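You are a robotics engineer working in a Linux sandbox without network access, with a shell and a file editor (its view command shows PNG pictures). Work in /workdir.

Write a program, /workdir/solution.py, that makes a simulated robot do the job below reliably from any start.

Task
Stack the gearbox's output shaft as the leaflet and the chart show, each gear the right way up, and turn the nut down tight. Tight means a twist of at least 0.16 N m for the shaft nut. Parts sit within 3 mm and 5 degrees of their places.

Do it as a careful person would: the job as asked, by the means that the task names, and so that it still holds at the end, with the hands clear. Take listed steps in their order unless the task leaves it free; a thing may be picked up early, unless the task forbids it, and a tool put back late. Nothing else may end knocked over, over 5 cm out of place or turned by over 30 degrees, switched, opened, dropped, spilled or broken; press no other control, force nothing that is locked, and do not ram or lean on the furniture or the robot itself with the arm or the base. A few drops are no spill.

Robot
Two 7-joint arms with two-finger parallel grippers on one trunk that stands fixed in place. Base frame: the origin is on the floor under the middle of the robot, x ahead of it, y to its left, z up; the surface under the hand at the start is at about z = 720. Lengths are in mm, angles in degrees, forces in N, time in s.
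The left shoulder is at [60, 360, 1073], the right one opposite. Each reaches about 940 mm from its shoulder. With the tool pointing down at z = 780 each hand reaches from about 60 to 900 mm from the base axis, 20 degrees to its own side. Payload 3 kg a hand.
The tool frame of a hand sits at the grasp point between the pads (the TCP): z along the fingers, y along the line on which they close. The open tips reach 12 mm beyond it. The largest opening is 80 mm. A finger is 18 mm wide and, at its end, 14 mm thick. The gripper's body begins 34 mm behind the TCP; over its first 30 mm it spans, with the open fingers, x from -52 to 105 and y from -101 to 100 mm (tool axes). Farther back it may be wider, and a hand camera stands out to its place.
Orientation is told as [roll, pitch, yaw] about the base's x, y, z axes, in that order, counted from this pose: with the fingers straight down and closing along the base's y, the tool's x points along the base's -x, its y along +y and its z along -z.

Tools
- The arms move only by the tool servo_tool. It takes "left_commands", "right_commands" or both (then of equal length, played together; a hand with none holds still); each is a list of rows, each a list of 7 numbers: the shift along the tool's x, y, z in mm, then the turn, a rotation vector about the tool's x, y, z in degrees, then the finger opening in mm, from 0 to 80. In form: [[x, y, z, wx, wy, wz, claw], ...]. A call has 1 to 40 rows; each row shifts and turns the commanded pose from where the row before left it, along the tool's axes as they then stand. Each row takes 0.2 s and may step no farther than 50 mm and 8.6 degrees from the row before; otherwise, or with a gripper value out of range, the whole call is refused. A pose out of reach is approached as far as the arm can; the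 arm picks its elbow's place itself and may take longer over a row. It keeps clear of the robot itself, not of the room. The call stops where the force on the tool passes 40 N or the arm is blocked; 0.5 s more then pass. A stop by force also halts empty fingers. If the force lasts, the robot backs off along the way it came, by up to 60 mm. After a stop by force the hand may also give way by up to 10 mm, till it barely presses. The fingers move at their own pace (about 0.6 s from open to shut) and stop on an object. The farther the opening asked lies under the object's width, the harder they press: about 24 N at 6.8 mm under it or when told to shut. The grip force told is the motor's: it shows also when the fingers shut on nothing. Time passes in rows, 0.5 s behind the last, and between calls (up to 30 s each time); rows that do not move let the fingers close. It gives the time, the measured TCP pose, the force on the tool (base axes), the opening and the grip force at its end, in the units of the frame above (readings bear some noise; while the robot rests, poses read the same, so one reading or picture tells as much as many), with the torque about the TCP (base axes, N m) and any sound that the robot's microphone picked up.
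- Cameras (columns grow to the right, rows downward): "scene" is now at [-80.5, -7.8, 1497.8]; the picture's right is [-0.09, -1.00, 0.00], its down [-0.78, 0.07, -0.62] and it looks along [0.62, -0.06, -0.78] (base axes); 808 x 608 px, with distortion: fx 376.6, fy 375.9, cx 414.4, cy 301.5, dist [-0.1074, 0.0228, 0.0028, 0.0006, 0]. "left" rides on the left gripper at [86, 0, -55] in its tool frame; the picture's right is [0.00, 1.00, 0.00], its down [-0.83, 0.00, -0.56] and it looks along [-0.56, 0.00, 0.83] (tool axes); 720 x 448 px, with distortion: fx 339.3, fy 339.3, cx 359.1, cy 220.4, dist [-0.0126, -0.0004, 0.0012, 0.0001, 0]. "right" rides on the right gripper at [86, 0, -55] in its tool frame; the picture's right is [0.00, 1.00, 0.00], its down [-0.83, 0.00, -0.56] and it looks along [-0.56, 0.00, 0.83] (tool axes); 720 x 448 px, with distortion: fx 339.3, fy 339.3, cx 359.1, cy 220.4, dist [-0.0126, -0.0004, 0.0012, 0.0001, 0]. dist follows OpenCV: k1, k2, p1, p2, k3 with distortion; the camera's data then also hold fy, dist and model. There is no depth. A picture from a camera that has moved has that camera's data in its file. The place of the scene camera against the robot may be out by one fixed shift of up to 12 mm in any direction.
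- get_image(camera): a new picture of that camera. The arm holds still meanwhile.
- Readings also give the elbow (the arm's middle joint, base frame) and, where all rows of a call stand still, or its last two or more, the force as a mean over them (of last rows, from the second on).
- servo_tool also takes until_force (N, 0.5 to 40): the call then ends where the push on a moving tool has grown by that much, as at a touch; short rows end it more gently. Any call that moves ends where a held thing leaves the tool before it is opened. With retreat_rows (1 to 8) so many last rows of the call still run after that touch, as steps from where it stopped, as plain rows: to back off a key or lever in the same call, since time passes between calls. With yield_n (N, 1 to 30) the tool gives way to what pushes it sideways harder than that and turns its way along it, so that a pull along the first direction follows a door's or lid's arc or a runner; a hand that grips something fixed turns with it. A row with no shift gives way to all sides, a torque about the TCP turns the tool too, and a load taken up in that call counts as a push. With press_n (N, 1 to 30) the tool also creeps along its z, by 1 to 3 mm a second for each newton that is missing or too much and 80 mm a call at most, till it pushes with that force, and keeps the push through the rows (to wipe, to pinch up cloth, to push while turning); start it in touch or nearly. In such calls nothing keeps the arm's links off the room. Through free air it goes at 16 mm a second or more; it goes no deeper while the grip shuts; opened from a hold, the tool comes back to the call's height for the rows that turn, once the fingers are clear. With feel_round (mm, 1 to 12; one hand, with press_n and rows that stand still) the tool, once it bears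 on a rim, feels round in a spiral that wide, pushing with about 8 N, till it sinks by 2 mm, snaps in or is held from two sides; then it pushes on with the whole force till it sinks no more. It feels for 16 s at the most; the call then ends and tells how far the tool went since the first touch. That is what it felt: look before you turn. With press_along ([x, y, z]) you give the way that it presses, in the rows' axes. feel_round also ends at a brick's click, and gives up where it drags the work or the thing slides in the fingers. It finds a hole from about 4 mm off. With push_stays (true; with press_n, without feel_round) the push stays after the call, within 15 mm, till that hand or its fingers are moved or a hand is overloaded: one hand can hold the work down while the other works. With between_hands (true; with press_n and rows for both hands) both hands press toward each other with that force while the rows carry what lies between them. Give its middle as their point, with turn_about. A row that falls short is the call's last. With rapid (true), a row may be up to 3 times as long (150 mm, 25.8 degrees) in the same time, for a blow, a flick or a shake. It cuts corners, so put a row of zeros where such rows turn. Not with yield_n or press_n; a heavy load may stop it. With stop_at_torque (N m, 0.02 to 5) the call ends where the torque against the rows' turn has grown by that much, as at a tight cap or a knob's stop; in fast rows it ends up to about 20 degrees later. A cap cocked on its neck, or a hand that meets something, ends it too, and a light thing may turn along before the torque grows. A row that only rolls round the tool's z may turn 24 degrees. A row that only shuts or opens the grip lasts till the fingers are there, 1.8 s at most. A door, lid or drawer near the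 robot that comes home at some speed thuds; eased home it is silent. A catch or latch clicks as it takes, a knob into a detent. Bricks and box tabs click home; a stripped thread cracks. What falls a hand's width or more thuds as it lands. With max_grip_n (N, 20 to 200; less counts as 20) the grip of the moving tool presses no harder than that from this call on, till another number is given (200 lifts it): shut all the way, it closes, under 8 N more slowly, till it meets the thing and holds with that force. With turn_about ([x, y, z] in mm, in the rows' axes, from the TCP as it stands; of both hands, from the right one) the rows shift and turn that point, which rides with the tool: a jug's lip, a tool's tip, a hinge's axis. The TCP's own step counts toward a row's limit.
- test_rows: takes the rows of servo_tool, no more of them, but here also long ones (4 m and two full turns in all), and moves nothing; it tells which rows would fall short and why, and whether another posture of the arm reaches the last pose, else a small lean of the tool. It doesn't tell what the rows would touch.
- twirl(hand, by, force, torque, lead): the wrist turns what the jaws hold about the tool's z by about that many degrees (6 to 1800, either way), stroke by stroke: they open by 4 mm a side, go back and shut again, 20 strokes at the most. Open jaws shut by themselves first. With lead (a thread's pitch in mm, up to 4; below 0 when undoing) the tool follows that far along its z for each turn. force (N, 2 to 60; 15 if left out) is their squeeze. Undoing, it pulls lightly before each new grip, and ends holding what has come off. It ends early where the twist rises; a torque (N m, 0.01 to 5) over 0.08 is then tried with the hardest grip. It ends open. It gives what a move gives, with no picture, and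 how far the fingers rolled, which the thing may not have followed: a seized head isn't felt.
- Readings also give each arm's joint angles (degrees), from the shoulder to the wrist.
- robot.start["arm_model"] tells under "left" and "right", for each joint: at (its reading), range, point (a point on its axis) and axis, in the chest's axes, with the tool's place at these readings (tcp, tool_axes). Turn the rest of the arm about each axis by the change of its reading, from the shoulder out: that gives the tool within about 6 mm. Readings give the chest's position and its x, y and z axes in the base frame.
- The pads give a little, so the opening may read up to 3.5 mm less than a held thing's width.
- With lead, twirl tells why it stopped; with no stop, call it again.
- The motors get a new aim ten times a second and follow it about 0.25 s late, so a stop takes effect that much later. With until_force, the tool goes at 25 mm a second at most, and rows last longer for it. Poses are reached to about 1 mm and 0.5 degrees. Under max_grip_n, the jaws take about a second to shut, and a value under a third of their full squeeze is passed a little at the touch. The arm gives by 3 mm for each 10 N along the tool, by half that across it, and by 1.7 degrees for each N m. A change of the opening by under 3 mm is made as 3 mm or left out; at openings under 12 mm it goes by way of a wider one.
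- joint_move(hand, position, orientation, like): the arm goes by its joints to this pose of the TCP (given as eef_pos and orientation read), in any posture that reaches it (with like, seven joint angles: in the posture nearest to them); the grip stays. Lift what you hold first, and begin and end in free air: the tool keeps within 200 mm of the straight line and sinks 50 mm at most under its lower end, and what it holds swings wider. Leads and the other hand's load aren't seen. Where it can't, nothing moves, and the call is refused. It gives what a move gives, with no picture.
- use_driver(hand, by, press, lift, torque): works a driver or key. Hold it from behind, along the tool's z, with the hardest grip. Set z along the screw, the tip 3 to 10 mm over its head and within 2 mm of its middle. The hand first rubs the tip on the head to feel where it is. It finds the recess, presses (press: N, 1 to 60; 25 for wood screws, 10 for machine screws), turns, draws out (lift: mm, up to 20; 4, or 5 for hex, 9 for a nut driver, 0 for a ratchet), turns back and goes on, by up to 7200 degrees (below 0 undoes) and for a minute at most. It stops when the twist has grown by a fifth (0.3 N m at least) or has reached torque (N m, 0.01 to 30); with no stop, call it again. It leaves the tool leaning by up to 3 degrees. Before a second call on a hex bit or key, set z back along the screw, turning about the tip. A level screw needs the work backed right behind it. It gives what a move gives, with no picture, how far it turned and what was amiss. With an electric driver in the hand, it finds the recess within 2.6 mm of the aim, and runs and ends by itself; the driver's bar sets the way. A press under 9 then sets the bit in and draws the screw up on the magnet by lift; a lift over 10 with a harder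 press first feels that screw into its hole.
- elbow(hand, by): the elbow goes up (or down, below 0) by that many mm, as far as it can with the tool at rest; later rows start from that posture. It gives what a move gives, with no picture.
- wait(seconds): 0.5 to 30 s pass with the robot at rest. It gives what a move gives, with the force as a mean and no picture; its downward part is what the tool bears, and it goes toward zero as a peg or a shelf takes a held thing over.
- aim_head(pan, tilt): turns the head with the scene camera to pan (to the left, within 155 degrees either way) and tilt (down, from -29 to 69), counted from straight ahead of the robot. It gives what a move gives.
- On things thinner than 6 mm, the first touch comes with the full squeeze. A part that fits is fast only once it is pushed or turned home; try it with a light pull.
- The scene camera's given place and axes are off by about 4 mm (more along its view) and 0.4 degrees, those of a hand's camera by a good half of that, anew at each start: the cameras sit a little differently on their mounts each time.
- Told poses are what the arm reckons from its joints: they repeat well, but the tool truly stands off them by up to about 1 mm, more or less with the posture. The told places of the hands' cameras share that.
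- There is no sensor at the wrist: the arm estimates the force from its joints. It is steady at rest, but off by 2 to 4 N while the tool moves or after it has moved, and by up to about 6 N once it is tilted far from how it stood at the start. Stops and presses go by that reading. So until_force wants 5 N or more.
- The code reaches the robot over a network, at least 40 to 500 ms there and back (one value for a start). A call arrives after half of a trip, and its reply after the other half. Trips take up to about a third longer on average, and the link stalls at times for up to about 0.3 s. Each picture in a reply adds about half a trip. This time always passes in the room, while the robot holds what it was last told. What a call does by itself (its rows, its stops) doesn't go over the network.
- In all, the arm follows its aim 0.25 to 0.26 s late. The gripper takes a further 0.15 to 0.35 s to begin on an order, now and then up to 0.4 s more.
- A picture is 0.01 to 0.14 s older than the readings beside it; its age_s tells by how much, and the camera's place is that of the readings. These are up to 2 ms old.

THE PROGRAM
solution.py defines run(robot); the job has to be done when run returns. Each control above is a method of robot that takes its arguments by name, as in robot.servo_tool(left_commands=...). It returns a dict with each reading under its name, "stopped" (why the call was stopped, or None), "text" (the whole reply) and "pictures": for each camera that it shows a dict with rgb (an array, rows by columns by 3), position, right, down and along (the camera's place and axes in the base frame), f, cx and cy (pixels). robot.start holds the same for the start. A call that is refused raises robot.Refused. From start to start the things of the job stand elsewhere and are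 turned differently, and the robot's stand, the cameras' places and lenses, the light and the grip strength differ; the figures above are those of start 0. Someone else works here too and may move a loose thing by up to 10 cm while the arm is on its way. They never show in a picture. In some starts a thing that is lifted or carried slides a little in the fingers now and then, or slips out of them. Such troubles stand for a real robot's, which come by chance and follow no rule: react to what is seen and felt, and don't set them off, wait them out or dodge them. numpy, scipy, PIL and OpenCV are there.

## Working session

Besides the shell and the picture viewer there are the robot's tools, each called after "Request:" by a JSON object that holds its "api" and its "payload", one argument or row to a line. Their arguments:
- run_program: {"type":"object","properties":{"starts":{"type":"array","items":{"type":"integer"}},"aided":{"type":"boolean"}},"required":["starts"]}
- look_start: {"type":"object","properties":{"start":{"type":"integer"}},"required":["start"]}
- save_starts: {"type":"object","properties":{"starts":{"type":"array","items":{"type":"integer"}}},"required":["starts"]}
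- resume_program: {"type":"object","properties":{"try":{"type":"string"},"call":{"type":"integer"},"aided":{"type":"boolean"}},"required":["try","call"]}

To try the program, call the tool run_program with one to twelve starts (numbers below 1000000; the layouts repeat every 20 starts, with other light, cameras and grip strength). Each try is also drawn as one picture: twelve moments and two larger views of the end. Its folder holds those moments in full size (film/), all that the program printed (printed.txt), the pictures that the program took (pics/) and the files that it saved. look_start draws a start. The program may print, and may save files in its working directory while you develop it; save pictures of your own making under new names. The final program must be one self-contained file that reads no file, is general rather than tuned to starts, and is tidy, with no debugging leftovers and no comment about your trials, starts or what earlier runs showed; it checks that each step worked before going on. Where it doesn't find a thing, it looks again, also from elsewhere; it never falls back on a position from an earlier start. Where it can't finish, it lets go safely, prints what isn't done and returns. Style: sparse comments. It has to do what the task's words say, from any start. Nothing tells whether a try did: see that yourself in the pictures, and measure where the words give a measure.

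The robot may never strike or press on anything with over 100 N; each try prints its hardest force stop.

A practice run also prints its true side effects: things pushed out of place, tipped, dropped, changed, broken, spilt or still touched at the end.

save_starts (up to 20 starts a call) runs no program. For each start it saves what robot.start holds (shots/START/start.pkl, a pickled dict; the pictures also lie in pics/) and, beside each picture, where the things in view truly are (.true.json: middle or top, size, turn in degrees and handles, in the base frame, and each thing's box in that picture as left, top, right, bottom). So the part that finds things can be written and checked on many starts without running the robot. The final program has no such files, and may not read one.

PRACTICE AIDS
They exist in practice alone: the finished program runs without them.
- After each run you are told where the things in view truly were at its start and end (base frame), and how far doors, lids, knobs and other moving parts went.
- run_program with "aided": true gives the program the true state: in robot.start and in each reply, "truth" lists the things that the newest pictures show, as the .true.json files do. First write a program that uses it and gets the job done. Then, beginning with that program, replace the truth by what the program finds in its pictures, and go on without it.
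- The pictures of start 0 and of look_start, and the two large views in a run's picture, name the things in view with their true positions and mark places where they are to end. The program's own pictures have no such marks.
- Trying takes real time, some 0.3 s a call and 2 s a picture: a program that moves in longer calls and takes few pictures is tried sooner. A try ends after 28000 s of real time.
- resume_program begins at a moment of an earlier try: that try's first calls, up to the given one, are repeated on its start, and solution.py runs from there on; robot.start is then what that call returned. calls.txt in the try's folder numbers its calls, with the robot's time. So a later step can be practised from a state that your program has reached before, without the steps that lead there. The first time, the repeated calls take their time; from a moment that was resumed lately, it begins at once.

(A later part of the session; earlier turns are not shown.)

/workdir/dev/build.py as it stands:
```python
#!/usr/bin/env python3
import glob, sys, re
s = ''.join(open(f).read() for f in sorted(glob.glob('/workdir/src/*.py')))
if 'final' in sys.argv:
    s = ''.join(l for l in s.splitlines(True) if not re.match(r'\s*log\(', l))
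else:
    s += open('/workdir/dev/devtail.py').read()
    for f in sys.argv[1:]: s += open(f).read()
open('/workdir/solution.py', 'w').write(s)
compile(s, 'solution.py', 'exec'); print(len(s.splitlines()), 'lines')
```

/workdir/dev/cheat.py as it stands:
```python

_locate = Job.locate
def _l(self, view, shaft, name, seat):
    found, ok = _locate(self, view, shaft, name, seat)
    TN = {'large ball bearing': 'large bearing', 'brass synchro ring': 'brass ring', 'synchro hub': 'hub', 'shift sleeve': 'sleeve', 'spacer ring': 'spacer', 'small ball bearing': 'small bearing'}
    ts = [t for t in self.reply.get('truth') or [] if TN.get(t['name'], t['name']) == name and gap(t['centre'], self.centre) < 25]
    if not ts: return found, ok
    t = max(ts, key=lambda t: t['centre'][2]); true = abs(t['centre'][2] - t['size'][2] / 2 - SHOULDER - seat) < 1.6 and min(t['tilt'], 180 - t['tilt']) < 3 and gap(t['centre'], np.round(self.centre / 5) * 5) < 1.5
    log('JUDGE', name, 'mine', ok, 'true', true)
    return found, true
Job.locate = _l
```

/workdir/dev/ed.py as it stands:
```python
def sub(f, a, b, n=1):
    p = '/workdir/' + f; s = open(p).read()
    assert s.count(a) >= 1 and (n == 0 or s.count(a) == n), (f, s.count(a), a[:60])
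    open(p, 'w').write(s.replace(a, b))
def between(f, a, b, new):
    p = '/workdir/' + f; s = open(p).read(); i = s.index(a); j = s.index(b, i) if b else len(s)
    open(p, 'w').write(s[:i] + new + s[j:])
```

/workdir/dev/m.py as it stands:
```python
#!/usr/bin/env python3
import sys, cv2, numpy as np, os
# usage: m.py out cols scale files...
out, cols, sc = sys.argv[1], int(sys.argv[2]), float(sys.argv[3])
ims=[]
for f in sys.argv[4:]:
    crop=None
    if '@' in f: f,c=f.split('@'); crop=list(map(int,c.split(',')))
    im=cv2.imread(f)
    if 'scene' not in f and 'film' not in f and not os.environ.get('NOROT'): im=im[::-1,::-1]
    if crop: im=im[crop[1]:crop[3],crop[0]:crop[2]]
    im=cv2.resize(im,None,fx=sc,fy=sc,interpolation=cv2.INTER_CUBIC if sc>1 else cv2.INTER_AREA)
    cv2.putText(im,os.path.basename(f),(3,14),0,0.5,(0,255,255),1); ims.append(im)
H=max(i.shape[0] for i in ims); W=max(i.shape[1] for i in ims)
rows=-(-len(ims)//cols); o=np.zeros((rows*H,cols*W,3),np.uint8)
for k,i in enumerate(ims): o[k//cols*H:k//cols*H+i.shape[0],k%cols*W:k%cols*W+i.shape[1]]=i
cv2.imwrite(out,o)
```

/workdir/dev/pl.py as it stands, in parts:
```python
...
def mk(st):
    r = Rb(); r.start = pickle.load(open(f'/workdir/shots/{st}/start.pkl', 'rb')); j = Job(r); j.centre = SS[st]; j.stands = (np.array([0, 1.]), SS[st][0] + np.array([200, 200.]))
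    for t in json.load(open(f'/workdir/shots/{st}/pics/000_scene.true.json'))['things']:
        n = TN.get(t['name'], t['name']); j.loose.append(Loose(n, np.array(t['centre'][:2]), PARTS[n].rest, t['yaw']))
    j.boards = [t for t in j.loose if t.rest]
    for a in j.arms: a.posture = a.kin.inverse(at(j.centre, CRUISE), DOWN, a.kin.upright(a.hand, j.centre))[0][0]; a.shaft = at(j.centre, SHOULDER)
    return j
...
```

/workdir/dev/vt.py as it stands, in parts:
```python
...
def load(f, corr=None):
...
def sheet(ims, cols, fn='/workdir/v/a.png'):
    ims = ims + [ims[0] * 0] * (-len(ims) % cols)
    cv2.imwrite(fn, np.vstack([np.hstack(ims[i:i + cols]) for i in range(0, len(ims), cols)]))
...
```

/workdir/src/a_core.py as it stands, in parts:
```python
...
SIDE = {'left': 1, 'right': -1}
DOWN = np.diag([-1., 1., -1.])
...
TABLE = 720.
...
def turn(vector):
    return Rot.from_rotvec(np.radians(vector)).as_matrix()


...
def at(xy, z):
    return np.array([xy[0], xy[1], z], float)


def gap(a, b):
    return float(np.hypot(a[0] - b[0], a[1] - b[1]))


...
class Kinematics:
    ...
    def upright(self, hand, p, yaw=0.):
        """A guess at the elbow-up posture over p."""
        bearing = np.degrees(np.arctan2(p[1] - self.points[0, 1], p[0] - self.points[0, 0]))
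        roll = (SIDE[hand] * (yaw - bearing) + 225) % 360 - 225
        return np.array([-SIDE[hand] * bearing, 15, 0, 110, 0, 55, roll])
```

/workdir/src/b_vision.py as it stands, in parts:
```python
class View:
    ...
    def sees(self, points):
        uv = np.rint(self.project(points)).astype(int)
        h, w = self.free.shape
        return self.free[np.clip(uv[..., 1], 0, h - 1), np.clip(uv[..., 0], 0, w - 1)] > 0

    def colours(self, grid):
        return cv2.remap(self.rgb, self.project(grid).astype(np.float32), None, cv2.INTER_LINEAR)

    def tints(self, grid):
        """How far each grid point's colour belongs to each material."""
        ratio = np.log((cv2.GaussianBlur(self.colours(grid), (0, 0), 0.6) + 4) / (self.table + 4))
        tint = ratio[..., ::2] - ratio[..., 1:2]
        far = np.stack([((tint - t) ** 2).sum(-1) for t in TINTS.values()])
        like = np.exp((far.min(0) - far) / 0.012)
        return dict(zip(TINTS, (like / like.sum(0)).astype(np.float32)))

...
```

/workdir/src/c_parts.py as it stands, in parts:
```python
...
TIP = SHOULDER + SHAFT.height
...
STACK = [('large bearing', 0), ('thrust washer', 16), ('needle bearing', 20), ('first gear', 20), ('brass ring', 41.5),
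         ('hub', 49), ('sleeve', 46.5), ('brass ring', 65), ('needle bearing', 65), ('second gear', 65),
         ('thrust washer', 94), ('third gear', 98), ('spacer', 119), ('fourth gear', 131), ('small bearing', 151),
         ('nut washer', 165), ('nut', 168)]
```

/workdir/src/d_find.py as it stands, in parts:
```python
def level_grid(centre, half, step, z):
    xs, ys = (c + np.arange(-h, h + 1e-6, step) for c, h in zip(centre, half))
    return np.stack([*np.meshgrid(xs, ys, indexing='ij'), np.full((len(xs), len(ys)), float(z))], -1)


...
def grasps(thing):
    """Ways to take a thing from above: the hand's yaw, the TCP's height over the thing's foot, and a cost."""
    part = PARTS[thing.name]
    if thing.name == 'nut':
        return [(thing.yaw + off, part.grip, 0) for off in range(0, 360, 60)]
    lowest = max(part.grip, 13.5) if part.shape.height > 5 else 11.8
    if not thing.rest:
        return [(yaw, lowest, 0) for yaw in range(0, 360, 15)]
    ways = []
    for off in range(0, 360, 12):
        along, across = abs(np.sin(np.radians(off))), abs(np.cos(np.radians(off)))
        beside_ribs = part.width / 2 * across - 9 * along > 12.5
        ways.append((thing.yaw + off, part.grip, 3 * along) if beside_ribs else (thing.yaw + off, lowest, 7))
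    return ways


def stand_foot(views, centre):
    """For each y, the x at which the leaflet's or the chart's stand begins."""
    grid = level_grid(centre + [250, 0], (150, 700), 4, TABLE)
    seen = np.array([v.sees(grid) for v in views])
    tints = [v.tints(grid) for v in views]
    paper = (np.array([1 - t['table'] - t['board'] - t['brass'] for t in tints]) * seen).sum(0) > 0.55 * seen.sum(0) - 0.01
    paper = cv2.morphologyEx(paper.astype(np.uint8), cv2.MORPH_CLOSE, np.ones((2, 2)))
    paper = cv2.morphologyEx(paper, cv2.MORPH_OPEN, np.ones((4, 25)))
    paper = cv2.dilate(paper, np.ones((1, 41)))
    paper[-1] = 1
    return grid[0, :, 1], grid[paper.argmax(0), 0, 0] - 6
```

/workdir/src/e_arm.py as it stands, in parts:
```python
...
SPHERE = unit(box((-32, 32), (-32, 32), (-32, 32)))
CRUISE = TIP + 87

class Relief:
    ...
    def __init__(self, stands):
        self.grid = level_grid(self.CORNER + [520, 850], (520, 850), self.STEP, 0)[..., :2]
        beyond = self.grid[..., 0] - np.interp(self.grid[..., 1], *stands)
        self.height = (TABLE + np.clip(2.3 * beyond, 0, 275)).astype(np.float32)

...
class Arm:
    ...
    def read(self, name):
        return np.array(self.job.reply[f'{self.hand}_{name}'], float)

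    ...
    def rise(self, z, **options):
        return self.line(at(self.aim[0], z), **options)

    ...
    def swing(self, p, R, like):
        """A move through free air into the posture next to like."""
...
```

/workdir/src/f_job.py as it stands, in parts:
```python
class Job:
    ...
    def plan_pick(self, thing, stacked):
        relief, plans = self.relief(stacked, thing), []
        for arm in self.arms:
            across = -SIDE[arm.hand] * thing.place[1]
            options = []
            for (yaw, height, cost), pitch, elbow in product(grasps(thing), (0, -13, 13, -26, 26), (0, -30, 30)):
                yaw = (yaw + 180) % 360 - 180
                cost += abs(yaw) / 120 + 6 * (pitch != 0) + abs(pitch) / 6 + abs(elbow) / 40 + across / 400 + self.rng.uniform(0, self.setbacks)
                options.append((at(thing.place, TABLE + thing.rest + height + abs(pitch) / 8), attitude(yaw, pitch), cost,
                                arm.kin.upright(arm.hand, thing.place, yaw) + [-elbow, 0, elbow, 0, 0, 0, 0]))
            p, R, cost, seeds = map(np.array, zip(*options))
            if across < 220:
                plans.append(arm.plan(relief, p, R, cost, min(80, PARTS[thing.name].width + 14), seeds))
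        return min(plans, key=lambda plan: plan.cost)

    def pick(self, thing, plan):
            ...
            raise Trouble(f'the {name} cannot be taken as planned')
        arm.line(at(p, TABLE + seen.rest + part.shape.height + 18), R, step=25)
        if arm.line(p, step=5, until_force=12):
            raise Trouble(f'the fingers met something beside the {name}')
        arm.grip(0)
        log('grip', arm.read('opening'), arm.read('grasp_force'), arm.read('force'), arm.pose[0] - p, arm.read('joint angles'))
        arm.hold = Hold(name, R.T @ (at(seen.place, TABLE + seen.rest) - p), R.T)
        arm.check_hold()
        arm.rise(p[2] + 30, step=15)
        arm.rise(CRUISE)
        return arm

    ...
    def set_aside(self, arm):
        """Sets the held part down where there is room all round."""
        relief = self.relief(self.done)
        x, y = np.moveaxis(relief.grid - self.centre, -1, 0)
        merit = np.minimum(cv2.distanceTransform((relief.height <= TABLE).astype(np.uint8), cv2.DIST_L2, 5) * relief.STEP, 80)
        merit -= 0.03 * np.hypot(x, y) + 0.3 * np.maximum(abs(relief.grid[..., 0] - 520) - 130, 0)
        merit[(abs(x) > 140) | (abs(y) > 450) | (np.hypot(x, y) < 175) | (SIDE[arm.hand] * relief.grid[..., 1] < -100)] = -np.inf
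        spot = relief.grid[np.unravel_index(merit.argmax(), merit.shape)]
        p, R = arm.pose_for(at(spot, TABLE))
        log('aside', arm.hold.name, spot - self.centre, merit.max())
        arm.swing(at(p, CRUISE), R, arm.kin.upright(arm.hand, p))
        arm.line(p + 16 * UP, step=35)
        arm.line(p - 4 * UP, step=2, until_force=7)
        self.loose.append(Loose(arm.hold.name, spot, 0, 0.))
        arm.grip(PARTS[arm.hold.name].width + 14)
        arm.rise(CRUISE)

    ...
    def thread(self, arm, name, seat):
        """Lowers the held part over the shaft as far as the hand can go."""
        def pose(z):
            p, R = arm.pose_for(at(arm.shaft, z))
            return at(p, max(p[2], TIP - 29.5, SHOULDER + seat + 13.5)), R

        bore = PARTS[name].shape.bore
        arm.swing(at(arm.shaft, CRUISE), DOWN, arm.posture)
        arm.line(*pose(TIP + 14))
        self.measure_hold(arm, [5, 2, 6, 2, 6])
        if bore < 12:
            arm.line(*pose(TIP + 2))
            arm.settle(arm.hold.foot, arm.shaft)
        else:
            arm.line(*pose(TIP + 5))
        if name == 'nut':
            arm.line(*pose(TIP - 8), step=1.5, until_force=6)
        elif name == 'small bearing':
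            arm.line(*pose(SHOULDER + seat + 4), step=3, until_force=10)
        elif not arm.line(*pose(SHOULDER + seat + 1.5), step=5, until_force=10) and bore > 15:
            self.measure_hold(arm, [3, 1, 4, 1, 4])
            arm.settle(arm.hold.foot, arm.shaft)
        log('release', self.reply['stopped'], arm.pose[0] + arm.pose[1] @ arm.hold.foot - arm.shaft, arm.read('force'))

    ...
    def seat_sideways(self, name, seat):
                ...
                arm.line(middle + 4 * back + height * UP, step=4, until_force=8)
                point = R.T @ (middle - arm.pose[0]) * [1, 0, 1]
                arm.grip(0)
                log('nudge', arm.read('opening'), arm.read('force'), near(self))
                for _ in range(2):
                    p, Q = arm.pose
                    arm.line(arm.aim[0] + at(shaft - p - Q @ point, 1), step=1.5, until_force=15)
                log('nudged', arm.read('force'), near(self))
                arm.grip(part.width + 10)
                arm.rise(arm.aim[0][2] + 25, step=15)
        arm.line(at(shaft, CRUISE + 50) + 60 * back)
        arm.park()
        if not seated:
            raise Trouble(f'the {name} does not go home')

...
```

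```bash
cd /workdir && cat > dev/pl3.py <<'E'
exec(open('/workdir/dev/vt.py').read())
exec(open('/workdir/dev/pl.py').read().split("if __name__")[0])
ims=[]
for st in map(int, sys.argv[1:]):
    j = mk(st); views = [load(f) for f in glob.glob(f'/workdir/runs/009_start{st}/sv_*.pkl')]
    j.stands = stand_foot(views, j.centre); out = []
    for k, (n, _) in enumerate(STACK[:-1]):
        th = min((t for t in j.loose if t.name == n), key=lambda t: gap(t.place, j.centre))
        if th.rest or th.place[0] > j.centre[0] + 100:
            p = j.plan_pick(th, k); out.append(f"{n[:6]} {np.interp(th.place[1], *j.stands) - th.place[0]:.0f}:{p.cost:.0f}")
        j.loose = [t for t in j.loose if t is not th]
    print(st, out)
    if st in (7, 5):
        g = level_grid(j.centre + [190, 0], (150, 560), 0.8, 720); best = np.array([v.sees(g) * 2000 - np.linalg.norm(g - v.eye, axis=2) for v in views]).argmax(0)
        im = sum(v.colours(g) * (best == i)[..., None] for i, v in enumerate(views))[..., ::-1].astype(np.uint8).copy()
        im[abs(g[..., 0] - np.interp(g[..., 1], *j.stands)) < 0.7] = (0, 0, 255); ims.append(im[::-1, ::-1])
if ims: sheet(ims, 1)
E
export OMP_NUM_THREADS=1; python3 dev/pl3.py 1 3 5 7 10 & python3 dev/pl3.py 12 13 17 18 19; wait
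```

```text
12 ['thrust 136:-0', 'brass  94:1', 'brass  103:1', 'thrust 107:-0', 'nut wa 117:0']
13 ['thrust 147:1', 'needle 74:-1', 'brass  175:-0', 'brass  123:-1', 'thrust 73:1', 'nut wa 163:2']
17 ['thrust 104:1', 'brass  75:3', 'brass  74:2', 'thrust 76:6', 'nut wa 82:3']
18 ['thrust 173:-0', 'brass  222:0', 'hub 140:-0', 'brass  219:0', 'needle 75:-1', 'thrust 218:-0', 'nut wa 140:-0']
19 ['large  100:9', 'thrust 187:-0', 'brass  147:0', 'brass  137:-0', 'thrust 125:-0', 'nut wa 160:0']
1 ['thrust 181:1', 'brass  94:1', 'brass  93:1', 'thrust 96:0', 'nut wa 191:2']
3 ['thrust 90:1', 'brass  112:0', 'brass  96:1', 'thrust 81:2', 'nut wa 66:6']
5 ['thrust 80:2', 'brass  88:3', 'brass  86:3', 'thrust 101:2', 'nut wa 81:6']
7 ['thrust 159:0', 'brass  95:2', 'brass  115:-0', 'thrust 134:-0', 'small  102:-1', 'nut wa 160:0']
10 ['thrust 92:1', 'brass  127:0', 'brass  121:0', 'thrust 114:-0', 'spacer 130:11', 'nut wa 80:6']
```

View /workdir/v/a.png

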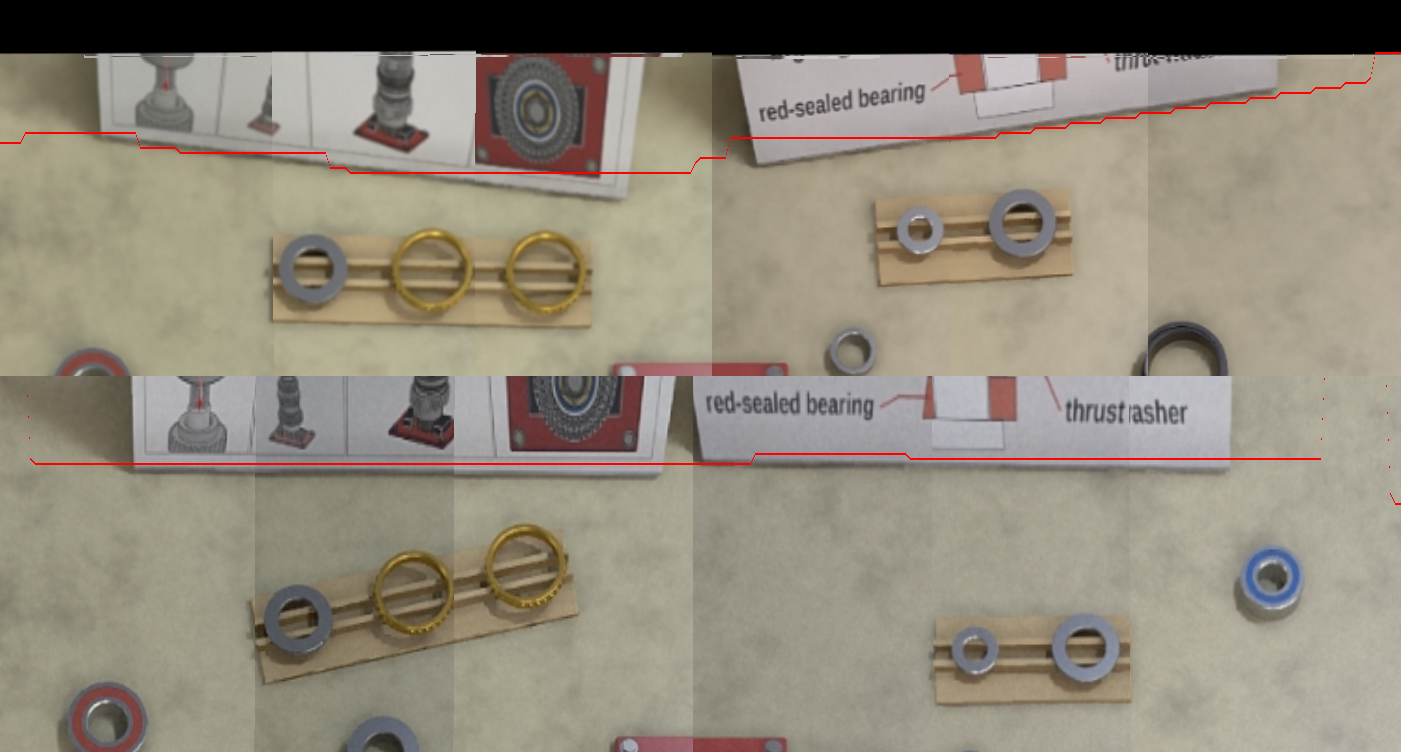

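```bash
cd /workdir && cat > dev/q2.py <<'E'
exec(open('/workdir/dev/vt.py').read())
SS = np.load('/workdir/dev/shafts2.npy')
for st, h, x0 in ((5, 'left', 640), (5, 'right', 650), (7, 'left', 885), (7, 'right', 885), (3,'left',770), (17,'left',790)):
    vs = [load(f'/workdir/runs/009_start{st}/sv_{h}_{k}.pkl') for k in (110, 270, 430)]
    yc = SS[st][1] + SIDE[h] * 260
    ss, yy = np.meshgrid(np.arange(5, 70, 1.5), np.arange(-150, 150, 1.5), indexing='ij')
    def sc(x, yaw, lean):
        g = np.stack([ss * np.cos(np.radians(lean)), yy, ss * np.sin(np.radians(lean))], -1) @ turn([0, 0, yaw]).T + [x, yc, 720]
        I = [cv2.GaussianBlur(v.colours(g).mean(2), (0, 0), 1) for v in vs]; I = [np.gradient(i, axis=1) for i in I]; m = np.all([cv2.erode(v.sees(g).astype(np.uint8), np.ones((7, 7))) for v in vs], 0)
        return (np.corrcoef([i[m] for i in I]).sum() - 3) / 6 if m.sum() > 2000 else -1
    from scipy.optimize import minimize
    b = max(((sc(x, yaw, l), x, yaw, l) for x in np.arange(x0 - 30, x0 + 50, 6) for yaw in (-8, -4, 0, 4, 8) for l in (45, 65)))
    r = minimize(lambda a: -sc(*a), b[1:], method='Nelder-Mead', options=dict(initial_simplex=np.array(b[1:]) + np.r_[[[0, 0, 0]], np.diag([3, 2, 6])], maxfev=150))
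    print(st, h, r.x, -r.fun)
E
OMP_NUM_THREADS=1 python3 dev/q2.py
```

```text
5 left [688.   8.  65.] -1.0
5 right [698.   8.  65.] -1.0
7 left [900.64  -0.16  63.79] 0.9526806216546225
7 right [910.58  -0.65  63.7 ] 0.9735419003352899
3 left [779.06  -1.83  65.41] 0.8712607236089251
17 left [783.1   -3.47  66.62] 0.7162598175555424
```

```bash
cd /workdir && python3 - <<'E'
exec(open('dev/ed.py').read())
between('src/d_find.py', 'def stand_foot', None, '''def stand_foot(views, centre):
    """For each y, the x at which the leaflet's or the chart's stand begins."""
    grid = level_grid(centre + [250, 0], (150, 700), 2, TABLE)
    seen = np.array([v.sees(grid) for v in views])
    other = np.array([1 - t['table'] - t['board'] - t['brass'] for t in (v.tints(grid) for v in views)])
    paper = ((other * seen).sum(0) > 0.55 * seen.sum(0) - 0.01).astype(np.uint8)
    paper = cv2.morphologyEx(paper, cv2.MORPH_CLOSE, np.ones((3, 3)))
    paper = cv2.morphologyEx(paper, cv2.MORPH_OPEN, np.ones((3, 45)))
    paper[-1] = 1
    edge = grid[paper.argmax(0), 0, 0]
    # The opening cuts off slanting corners: carry each edge's slope on.
    for way in (-1, 1):
        slope = edge - np.roll(edge, 88 * way)
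        edge = np.where((-20 < slope) & (slope < 0) & (np.roll(edge, -45 * way) > edge + 4), edge + slope, edge)
    return grid[0, :, 1], -maximum_filter1d(-edge, 15) - 5
''')
sub('src/e_arm.py', '2.3 * beyond', '2.15 * beyond')
sub('src/d_find.py', '''        beside_ribs = part.width / 2 * across - 9 * along > 12.5
        ways.append((thing.yaw + off, part.grip, 3 * along) if beside_ribs else (thing.yaw + off, lowest, 7))
''', '''        if part.width / 2 * across - 9 * along > 12.5:
            ways.append((thing.yaw + off, part.grip, 2 * along))
        elif across < 0.25:
            ways.append((thing.yaw + off, lowest, 4.5 + across))
''')
sub('src/d_find.py', 'for off in range(0, 360, 12):\n        along', 'for off in range(0, 360, 10):\n        along')
sub('src/f_job.py', 'width + 14', 'width + 10', 0)
sub('dev/pl3.py', "if st in (7, 5):", "if 1:")
sub('dev/pl3.py', "[190, 0], (150, 560), 0.8", "[225, 0], (85, 620), 0.9")
sub('dev/pl3.py', "sheet(ims, 1)", "sheet(ims, 1, f'/workdir/v/a{sys.argv[1]}.png')")
E
export OMP_NUM_THREADS=1; python3 dev/pl3.py 1 3 5 7 & python3 dev/pl3.py 12 13 17 10; wait; NOROT=1 dev/m.py v/a.png 1 0.85 v/a1.png v/a12.png
```

```text
1 ['thrust 175:1', 'brass  81:2', 'brass  86:1', 'thrust 89:0', 'nut wa 166:1']
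3 ['thrust 83:1', 'brass  107:0', 'brass  89:1', 'thrust 74:2', 'nut wa 59:4']
5 ['thrust 81:2', 'brass  59:5', 'brass  80:2', 'thrust 92:1', 'nut wa 74:4']
7 ['thrust 152:0', 'brass  86:2', 'brass  106:-0', 'thrust 125:-0', 'small  175:-1', 'nut wa 155:0']
12 ['thrust 137:-0', 'brass  89:2', 'brass  94:1', 'thrust 102:0', 'nut wa 112:0']
13 ['thrust 150:1', 'needle 67:-1', 'brass  168:-0', 'brass  116:-1', 'thrust 68:0', 'nut wa 167:2']
17 ['thrust 91:1', 'brass  65:4', 'brass  71:4', 'thrust 73:3', 'nut wa 73:5']
10 ['thrust 89:1', 'brass  118:0', 'brass  112:0', 'thrust 107:-0', 'spacer 125:11', 'nut wa 67:4']
```

View /workdir/v/a.png

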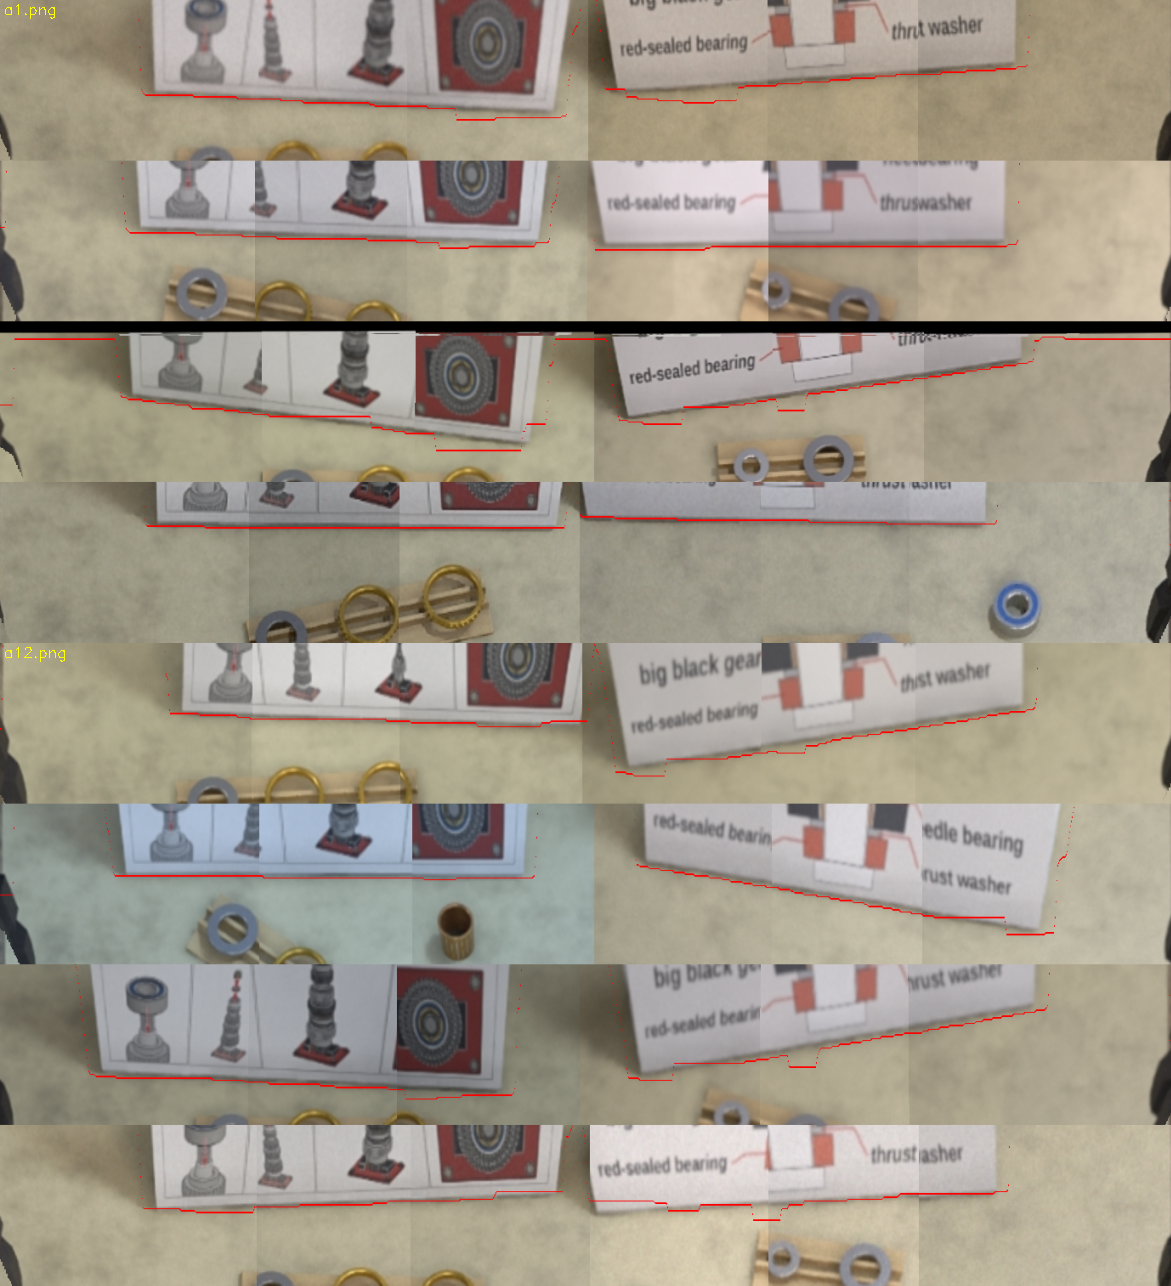

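```bash
cd /workdir && python3 - <<'E'
exec(open('dev/ed.py').read())
between('src/d_find.py', "    paper = cv2.morphologyEx(paper, cv2.MORPH_OPEN", None, '''    x, y = np.mgrid[-8:9, -30:31]
    paper = np.any([cv2.morphologyEx(paper, cv2.MORPH_OPEN, (abs(x - slope * y) < 1.2).astype(np.uint8))
                    for slope in np.arange(-0.2, 0.21, 0.04)], 0)
    paper[-1] = True
    return grid[0, :, 1], -maximum_filter1d(-grid[paper.argmax(0), 0, 0], 15) - 4
''')
sub('src/f_job.py', '''        arm.rise(p[2] + 30, step=15)
        arm.rise(CRUISE)
''', '''        arm.rise(p[2] + 30, step=15)
        arm.rise(CARRY)
''')
sub('src/f_job.py', "arm.swing(at(arm.shaft, CRUISE), DOWN, arm.posture)", "arm.swing(at(arm.shaft, CARRY), DOWN, arm.posture)")
sub('src/f_job.py', "arm.swing(at(p, CRUISE), R, arm.kin.upright(arm.hand, p))", "arm.swing(at(p, CARRY), R, arm.kin.upright(arm.hand, p))")
sub('src/e_arm.py', "CRUISE = TIP + 87", "CRUISE, CARRY = TIP + 88, TIP + 58")
E
export OMP_NUM_THREADS=1; python3 dev/pl3.py 5 17 13; dev/build.py dev/cheat.py
```

```text
5 ['thrust 82:2', 'brass  72:5', 'brass  81:2', 'thrust 91:1', 'nut wa 75:4']
17 ['thrust 110:0', 'brass  67:4', 'brass  72:4', 'thrust 74:3', 'nut wa 74:5']
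13 ['thrust 151:1', 'needle 68:-1', 'brass  167:-0', 'brass  117:-1', 'thrust 67:0', 'nut wa 168:2']
1059 lines
```

Request:
{"api": "run_program", "payload": {
  "starts": [0,3,5,13],
  "aided": true
}}

```text
start 0: the program ran to its end; ended at 431 s after 272 calls; force stops 0; side effects: none; picture: runs/011_start0/film.png
truly, at the start (base frame, mm): large ball bearing middle [391.0, 72.0, 728.0], turned -147.0 degrees; thrust washer middle [691.0, -267.0, 735.0], turned -72.0 degrees; needle bearing middle [446.0, -93.0, 734.0], turned 102.0 degrees; first gear middle [536.0, -305.0, 734.0], turned -171.0 degrees; brass synchro ring middle [697.0, 224.0, 737.0], turned -80.0 degrees; synchro hub middle [605.0, 115.0, 728.0], turned 155.0 degrees; shift sleeve middle [542.0, -439.0, 730.0], turned 165.0 degrees; brass synchro ring middle [681.0, 317.0, 737.0], turned -80.0 degrees; needle bearing middle [572.0, -88.0, 734.0], turned -71.0 degrees; second gear middle [507.0, 319.0, 734.0], turned -106.0 degrees; thrust washer middle [666.0, 406.0, 735.0], turned -80.0 degrees; third gear middle [496.0, 150.0, 731.0], turned -14.0 degrees; spacer ring middle [702.0, -361.0, 726.0], turned 92.0 degrees; fourth gear middle [645.0, -78.0, 730.0], turned -106.0 degrees; small ball bearing middle [373.0, -357.0, 727.0], turned 100.0 degrees; nut washer middle [664.0, -186.0, 734.0], turned -72.0 degrees
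truly, at the end (base frame, mm): large ball bearing middle [545.0, 0.0, 756.0], turned -145.0 degrees; first gear middle [545.0, -1.0, 782.0], turned -174.0 degrees; brass synchro ring middle [545.0, -1.0, 793.0], turned -39.0 degrees; synchro hub middle [624.0, 71.0, 728.0], turned -105.0 degrees; shift sleeve middle [542.0, -439.0, 730.0], turned 165.0 degrees; brass synchro ring middle [681.0, 317.0, 737.0], turned -80.0 degrees; needle bearing middle [486.0, -133.0, 734.0], turned -146.0 degrees; second gear middle [507.0, 319.0, 734.0], turned -106.0 degrees; thrust washer middle [666.0, 406.0, 735.0], turned -80.0 degrees; third gear middle [496.0, 150.0, 731.0], turned -14.0 degrees; spacer ring middle [702.0, -361.0, 726.0], turned 92.0 degrees; fourth gear middle [645.0, -78.0, 730.0], turned -106.0 degrees; small ball bearing middle [373.0, -357.0, 727.0], turned 100.0 degrees; nut washer middle [664.0, -186.0, 734.0], turned -72.0 degrees; shaft nut middle [441.0, -295.0, 726.0], turned -37.0 degrees
217 step 2 TROUBLE the needle bearing is not where it was
345 step 5 TROUBLE stopped in row 4 (left hand): the held thing left the tool; the commanded pose is now the measured one
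386 step 5 TROUBLE stopped in row 6 (left hand): the held thing left the tool; the commanded pose is now the measured one
422 step 5 TROUBLE stopped in row 3 (left hand): the arm was blocked; the commanded pose is now the measured one
Stopped: stopped in row 3 (left hand): the arm was blocked; the commanded pose is now the measured one. Not done: hub, sleeve, brass ring, needle bearing, second gear, thrust washer, third gear, spacer, fourth gear, small bearing, nut washer, nut

start 3: the program ran to its end; ended at 862 s after 498 calls; force stops 1, the hardest at 40 N; side effects: none; picture: runs/011_start3/film.png
truly, at the start (base frame, mm): large ball bearing middle [509.0, 303.0, 728.0], turned 50.0 degrees; thrust washer middle [681.0, -334.0, 735.0], turned -106.0 degrees; needle bearing middle [385.0, -37.0, 734.0], turned 164.0 degrees; first gear middle [536.0, -328.0, 734.0], turned -84.0 degrees; brass synchro ring middle [663.0, 177.0, 737.0], turned -102.0 degrees; synchro hub middle [635.0, -92.0, 728.0], turned 92.0 degrees; shift sleeve middle [480.0, -497.0, 730.0], turned -83.0 degrees; brass synchro ring middle [683.0, 269.0, 737.0], turned -102.0 degrees; needle bearing middle [586.0, 84.0, 734.0], turned 129.0 degrees; second gear middle [469.0, 184.0, 734.0], turned 114.0 degrees; thrust washer middle [702.0, 357.0, 735.0], turned -102.0 degrees; third gear middle [469.0, 60.0, 731.0], turned 135.0 degrees; spacer ring middle [555.0, -142.0, 726.0], turned 51.0 degrees; fourth gear middle [461.0, -175.0, 730.0], turned 87.0 degrees; small ball bearing middle [368.0, -376.0, 727.0], turned -62.0 degrees; nut washer middle [705.0, -253.0, 734.0], turned -106.0 degrees
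truly, at the end (base frame, mm): large ball bearing middle [545.0, -50.0, 756.0], turned 73.0 degrees; first gear middle [546.0, -50.0, 782.0], turned -83.0 degrees; brass synchro ring middle [546.0, -51.0, 793.0], turned 176.0 degrees; shift sleeve middle [545.0, -50.0, 804.0], turned -82.0 degrees; second gear middle [544.0, -50.0, 827.0], turned 99.0 degrees; thrust washer middle [545.0, -50.0, 844.0], turned -137.0 degrees; third gear middle [545.0, -50.0, 856.0], turned 150.0 degrees; fourth gear middle [545.0, -50.0, 889.0], turned 87.0 degrees; small ball bearing middle [545.0, -50.0, 906.0], turned -63.0 degrees; nut washer middle [545.0, -51.0, 914.0], turned -90.0 degrees; shaft nut middle [545.0, -50.0, 922.0], turned 91.0 degrees
91 step 0 TROUBLE stopped in row 3 (left hand): the force on the tool passed its limit at 40 N (the readings are from after the stop); the commanded pose is now
450 step 9 TROUBLE stopped in row 5 (left hand): the held thing left the tool; the commanded pose is now the measured one

start 5: the program ran to its end; ended at 788 s after 450 calls; force stops 0; side effects: none; picture: runs/011_start5/film.png
truly, at the start (base frame, mm): large ball bearing middle [472.0, 432.0, 728.0], turned -121.0 degrees; thrust washer middle [599.0, -309.0, 735.0], turned -87.0 degrees; needle bearing middle [307.0, -123.0, 734.0], turned -123.0 degrees; first gear middle [407.0, -306.0, 734.0], turned -172.0 degrees; brass synchro ring middle [559.0, 72.0, 737.0], turned -91.0 degrees; synchro hub middle [274.0, 129.0, 728.0], turned -100.0 degrees; shift sleeve middle [486.0, -437.0, 730.0], turned 130.0 degrees; brass synchro ring middle [561.0, 167.0, 737.0], turned -91.0 degrees; needle bearing middle [308.0, 269.0, 734.0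], turned -159.0 degrees; second gear middle [391.0, 200.0, 734.0], turned -11.0 degrees; thrust washer middle [562.0, 257.0, 735.0], turned -91.0 degrees; third gear middle [373.0, 59.0, 731.0], turned -144.0 degrees; spacer ring middle [502.0, -172.0, 726.0], turned -45.0 degrees; fourth gear middle [392.0, -157.0, 730.0], turned 67.0 degrees; small ball bearing middle [292.0, -395.0, 727.0], turned 102.0 degrees; nut washer middle [594.0, -224.0, 734.0], turned -87.0 degrees
truly, at the end (base frame, mm): large ball bearing middle [445.0, -50.0, 756.0], turned -121.0 degrees; first gear middle [445.0, -49.0, 782.0], turned -172.0 degrees; shift sleeve middle [446.0, -50.0, 804.0], turned 131.0 degrees; second gear middle [444.0, -50.0, 827.0], turned -9.0 degrees; thrust washer middle [445.0, -50.0, 844.0], turned -40.0 degrees; third gear middle [445.0, -50.0, 856.0], turned -129.0 degrees; spacer ring middle [445.0, -50.0, 873.0], turned -150.0 degrees; fourth gear middle [445.0, -50.0, 889.0], turned -8.0 degrees; small ball bearing middle [445.0, -50.0, 906.0], turned 102.0 degrees; nut washer middle [445.0, -50.0, 914.0], turned -90.0 degrees; shaft nut middle [445.0, -50.0, 924.0], turned -89.0 degrees

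start 13: the program ran to its end; ended at 877 s after 452 calls; force stops 0; side effects: none; picture: runs/011_start13/film.png
truly, at the start (base frame, mm): large ball bearing middle [687.0, 77.0, 728.0], turned 5.0 degrees; thrust washer middle [666.0, -96.0, 735.0], turned -88.0 degrees; needle bearing middle [759.0, 236.0, 734.0], turned 2.0 degrees; first gear middle [562.0, -186.0, 734.0], turned 6.0 degrees; brass synchro ring middle [658.0, 322.0, 737.0], turned -124.0 degrees; synchro hub middle [451.0, 267.0, 728.0], turned 2.0 degrees; shift sleeve middle [429.0, 26.0, 730.0], turned 70.0 degrees; brass synchro ring middle [710.0, 401.0, 737.0], turned -124.0 degrees; needle bearing middle [567.0, 421.0, 734.0], turned -170.0 degrees; second gear middle [474.0, 360.0, 734.0], turned 174.0 degrees; thrust washer middle [760.0, 476.0, 735.0], turned -124.0 degrees; third gear middle [532.0, 258.0, 731.0], turned 4.0 degrees; spacer ring middle [454.0, 126.0, 726.0], turned -128.0 degrees; fourth gear middle [530.0, -36.0, 730.0], turned -63.0 degrees; small ball bearing middle [441.0, -161.0, 727.0], turned 146.0 degrees; nut washer middle [663.0, -11.0, 734.0], turned -88.0 degrees
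truly, at the end (base frame, mm): large ball bearing middle [595.0, 100.0, 756.0], turned -26.0 degrees; first gear middle [595.0, 100.0, 782.0], turned 8.0 degrees; shift sleeve middle [595.0, 100.0, 804.0], turned 70.0 degrees; second gear middle [595.0, 101.0, 827.0], turned 173.0 degrees; thrust washer middle [595.0, 100.0, 844.0], turned -154.0 degrees; third gear middle [595.0, 100.0, 856.0], turned 4.0 degrees; spacer ring middle [595.0, 100.0, 873.0], turned -128.0 degrees; fourth gear middle [595.0, 100.0, 889.0], turned -79.0 degrees; small ball bearing middle [595.0, 100.0, 906.0], turned 145.0 degrees; nut washer middle [596.0, 100.0, 914.0], turned 158.0 degrees; shaft nut middle [595.0, 100.0, 922.0], turned 29.0 degrees
70 step 0 TROUBLE the large bearing cannot be taken as planned
```

```bash
cd /workdir; for s in 3 5 13; do echo == $s; W=330 dev/lg 011 $s "twirl|\] nut|plan nut \[" | sed 's/\[chest.*stops so far[^,]*,//; s/\[head pan[^]]*\]//' ; dev/lg 011 $s "grip|hold|release" | tail -3;  done; for s in 0 3 5 13; do dev/lg 011 $s "JUDGE" | grep -v "True true True" | tr '\n' ';'; echo; done
```

```text
== 3
[646 v97] plan nut [13.18 -181.77] right -0.41 [0. 0. 20.] [14. 33. -0. 131. 0. 16. -6.]
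[714 v99] twirl , stops so far: 1, the hardest at 40 N, fingers rolled: 720.0, strokes: 5] [0.48 0.08 192.31] [-0.1 0.7 0.] [0.7 0.1 -0.6] [(nut washer, [1.0, -1.0], 164.5, 0), (small ball, [1.0, -0.0], 151.0, 0)]
[714 v100] nut [-0.83 0.16 8.15] 0.41
[767 v100] twirl , stops so far: 1, the hardest at 40 N, fingers rolled: 720.0, strokes: 5] [0.08 0.08 189.21] [0.2 1. 0.] [0.6 0.3 -0.2] [(nut washer, [1.0, -1.0], 164.5, 0), (small ball, [1.0, -0.0], 151.0, 0)]
[767 v101] nut [-0.72 0.1 5.07] 0.42
[820 v101] twirl , stops so far: 1, the hardest at 40 N, fingers rolled: 720.0, strokes: 5] [0.38 -0.02 186.71] [0.8 0.9 0.1] [0.4 0.8 1.4] [(nut washer, [1.0, -1.0], 164.5, 0), (small ball, [1.0, -0.0], 151.0, 0)]
[820 v102] nut [-1.16 0.01 2.29] 0.42
[858 v102] twirl [stops so far: 1, the hardest at 40 N, fingers rolled: 382.0, strokes: 4, stopped: the twist at the wrist rose to the torque asked for] [0.68 -0.02 184.81] [1.1 0.9 1.1] [0.8 0. 1.9] [(nut washer, [1.0, -1.0], 164.5, 0), (small ball, [1.0, -0.0], 151.0, 0)]
[858 v103] nut [-2.24 -0.08 1.14] 0.41
[653 v98] grip 26.4 36.0 [0.9 0.2 -0.4] [0.18 -0.27 -0.4] [13.7 33.4 0.4 131.1 -1.1 15.4 -8.7]
[658 v99] hold [0.69 -0.03 -1.29] [-0.11 0.15] 0.41
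[663 v99] release stopped in row 8 (right hand): the force on the tool changed by as much as was asked; the commanded pose now lies on the rows line, as far along as the tool got [-0.18 0.17 178.8] [0.1 0.5 0.8]
== 5
[590 v83] plan nut [-113.01 -425.] right 3.58 [0. 0. 1.] [-23. 22. -0. 168. -0. -10. -24.]
[669 v85] twirl [chest axes: [[1.0, 0.0, 0.0], [0.0, 1.0, 0.0], [0.0, 0.0, 1.0]], head pan, tilt: [-3.6, 55.5], fingers rolled: 720.0, strokes: 5] [0.67 -0. 192.97] [1.2 0.7 -0.4] [0.4 -0.8 -0.3] [(nut washer, [-0.0, -0.0], 164.5, 0), (small ball, [-0.0, -0.0], 151.0, 0)]
[669 v86] nut [-0.1 -0.12 7.46] 0.46
[723 v86] twirl [chest axes: [[1.0, 0.0, 0.0], [0.0, 1.0, 0.0], [0.0, 0.0, 1.0]], head pan, tilt: [-3.6, 55.5], fingers rolled: 720.0, strokes: 5] [1.67 -0.2 189.67] [2. 0.6 -0.5] [-0.6 0.8 0.4] [(nut washer, [-0.0, -0.0], 164.5, 0), (small ball, [-0.0, -0.0], 151.0, 0)]
[723 v87] nut [-0.39 -0.15 4.54] 0.48
[784 v87] twirl , fingers rolled: 675.0, strokes: 6, stopped: the twist at the wrist rose to the torque asked for] [-0.23 -0.6 185.47] [1.7 -1.5 61.] [-1.5 1.9 0.] [(nut washer, [-0.0, -0.0], 164.5, 0), (small ball, [-0.0, -0.0], 151.0, 0)]
[784 v88] nut [0.29 0.22 1.2] 0.47
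[600 v84] grip 26.3 43.1 [-0.2 -0.2 0.9] [-0.42 -0.04 -0.2] [-31.2 24.7 21.9 160.8 67.6 -9.7 -108.4]
[610 v85] hold [-1.89 -0.28 0.26] [0.83 0.66] 0.44
[617 v85] release None [0.46 0.03 177.68] [1.6 -3.6 3.2]
== 13
[654 v89] plan nut [-59.03 -421.49] right -0.69 [0. 0. 14.] [5. 30. 0. 138. 0. 12. -9.]
[730 v91] twirl [chest axes: [[1.0, 0.0, 0.0], [0.0, 1.0, 0.0], [0.0, 0.0, 1.0]], head pan, tilt: [3.0, 48.5], fingers rolled: 720.0, strokes: 5] [-0.34 1.02 192.52] [-0.2 0.4 -0.2] [0.8 0.7 1.1] [(nut washer, [1.0, 1.0], 164.5, 0), (small ball, [-0.0, 1.0], 151.0, 0)]
[730 v92] nut [-0.69 0.44 7.61] 0.40
[781 v92] twirl [chest axes: [[1.0, 0.0, 0.0], [0.0, 1.0, 0.0], [0.0, 0.0, 1.0]], head pan, tilt: [3.0, 48.5], fingers rolled: 720.0, strokes: 5] [-0.74 0.82 189.02] [-0.2 0.7 -0.4] [-1.8 -0.2 0.1] [(nut washer, [1.0, 1.0], 164.5, 0), (small ball, [-0.0, 1.0], 151.0, 0)]
[781 v93] nut [-1.2 0.15 4.98] 0.41
[833 v93] twirl [chest axes: [[1.0, 0.0, 0.0], [0.0, 1.0, 0.0], [0.0, 0.0, 1.0]], head pan, tilt: [3.0, 48.5], fingers rolled: 720.0, strokes: 5] [0.06 0.72 187.12] [-0.2 1. -0.5] [-1. -0.8 0.9] [(nut washer, [1.0, 1.0], 164.5, 0), (small ball, [-0.0, 1.0], 151.0, 0)]
[833 v94] nut [-1.24 0.13 2.19] 0.41
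[872 v94] twirl , fingers rolled: 372.0, strokes: 4, stopped: the twist at the wrist rose to the torque asked for] [0.66 0.92 184.92] [0.2 1. 0.] [-0.7 0. 0.6] [(nut washer, [1.0, 1.0], 164.5, 0), (small ball, [-0.0, 1.0], 151.0, 0)]
[872 v95] nut [-1.49 0.21 0.69] 0.42
[665 v90] grip 26.4 28.2 [-1.5 -0.6 0.9] [-0.47 -0.3 0.7] [8.9 30.4 -3.2 137.9 7.5 12. 8.5]
[672 v91] hold [-0.63 -0.74 0.07] [0.62 0.23] 0.40
[679 v91] release None [-0.38 0.18 178.75] [0. 0. 3.4]
[88 v22] JUDGE large bearing mine False true False;[100 v23] JUDGE large bearing mine False true False;[130 v24] JUDGE large bearing mine False true True;[164 v28] JUDGE thrust washer mine False true False;[171 v29] JUDGE thrust washer mine False true False;[271 v42] JUDGE needle bearing mine False true True;[299 v46] JUDGE first gear mine False true True;
[150 v30] JUDGE large bearing mine False true False;[163 v31] JUDGE large bearing mine False true False;[213 v36] JUDGE thrust washer mine False true False;[220 v37] JUDGE thrust washer mine False true False;[229 v38] JUDGE thrust washer mine False true True;[284 v46] JUDGE first gear mine False true True;[644 v97] JUDGE nut washer mine False true True;
[77 v22] JUDGE large bearing mine False true False;[88 v23] JUDGE large bearing mine False true False;[276 v48] JUDGE sleeve mine False true False;[284 v49] JUDGE sleeve mine False true False;
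[155 v30] JUDGE large bearing mine False true False;[167 v31] JUDGE large bearing mine False true False;[255 v40] JUDGE needle bearing mine False true True;[321 v48] JUDGE brass ring mine False true False;[332 v49] JUDGE brass ring mine False true False;[345 v50] JUDGE brass ring mine False true True;[378 v54] JUDGE hub mine False true True;[487 v70] JUDGE second gear mine False true True;[512 v74] JUDGE thrust washer mine False true True;
```

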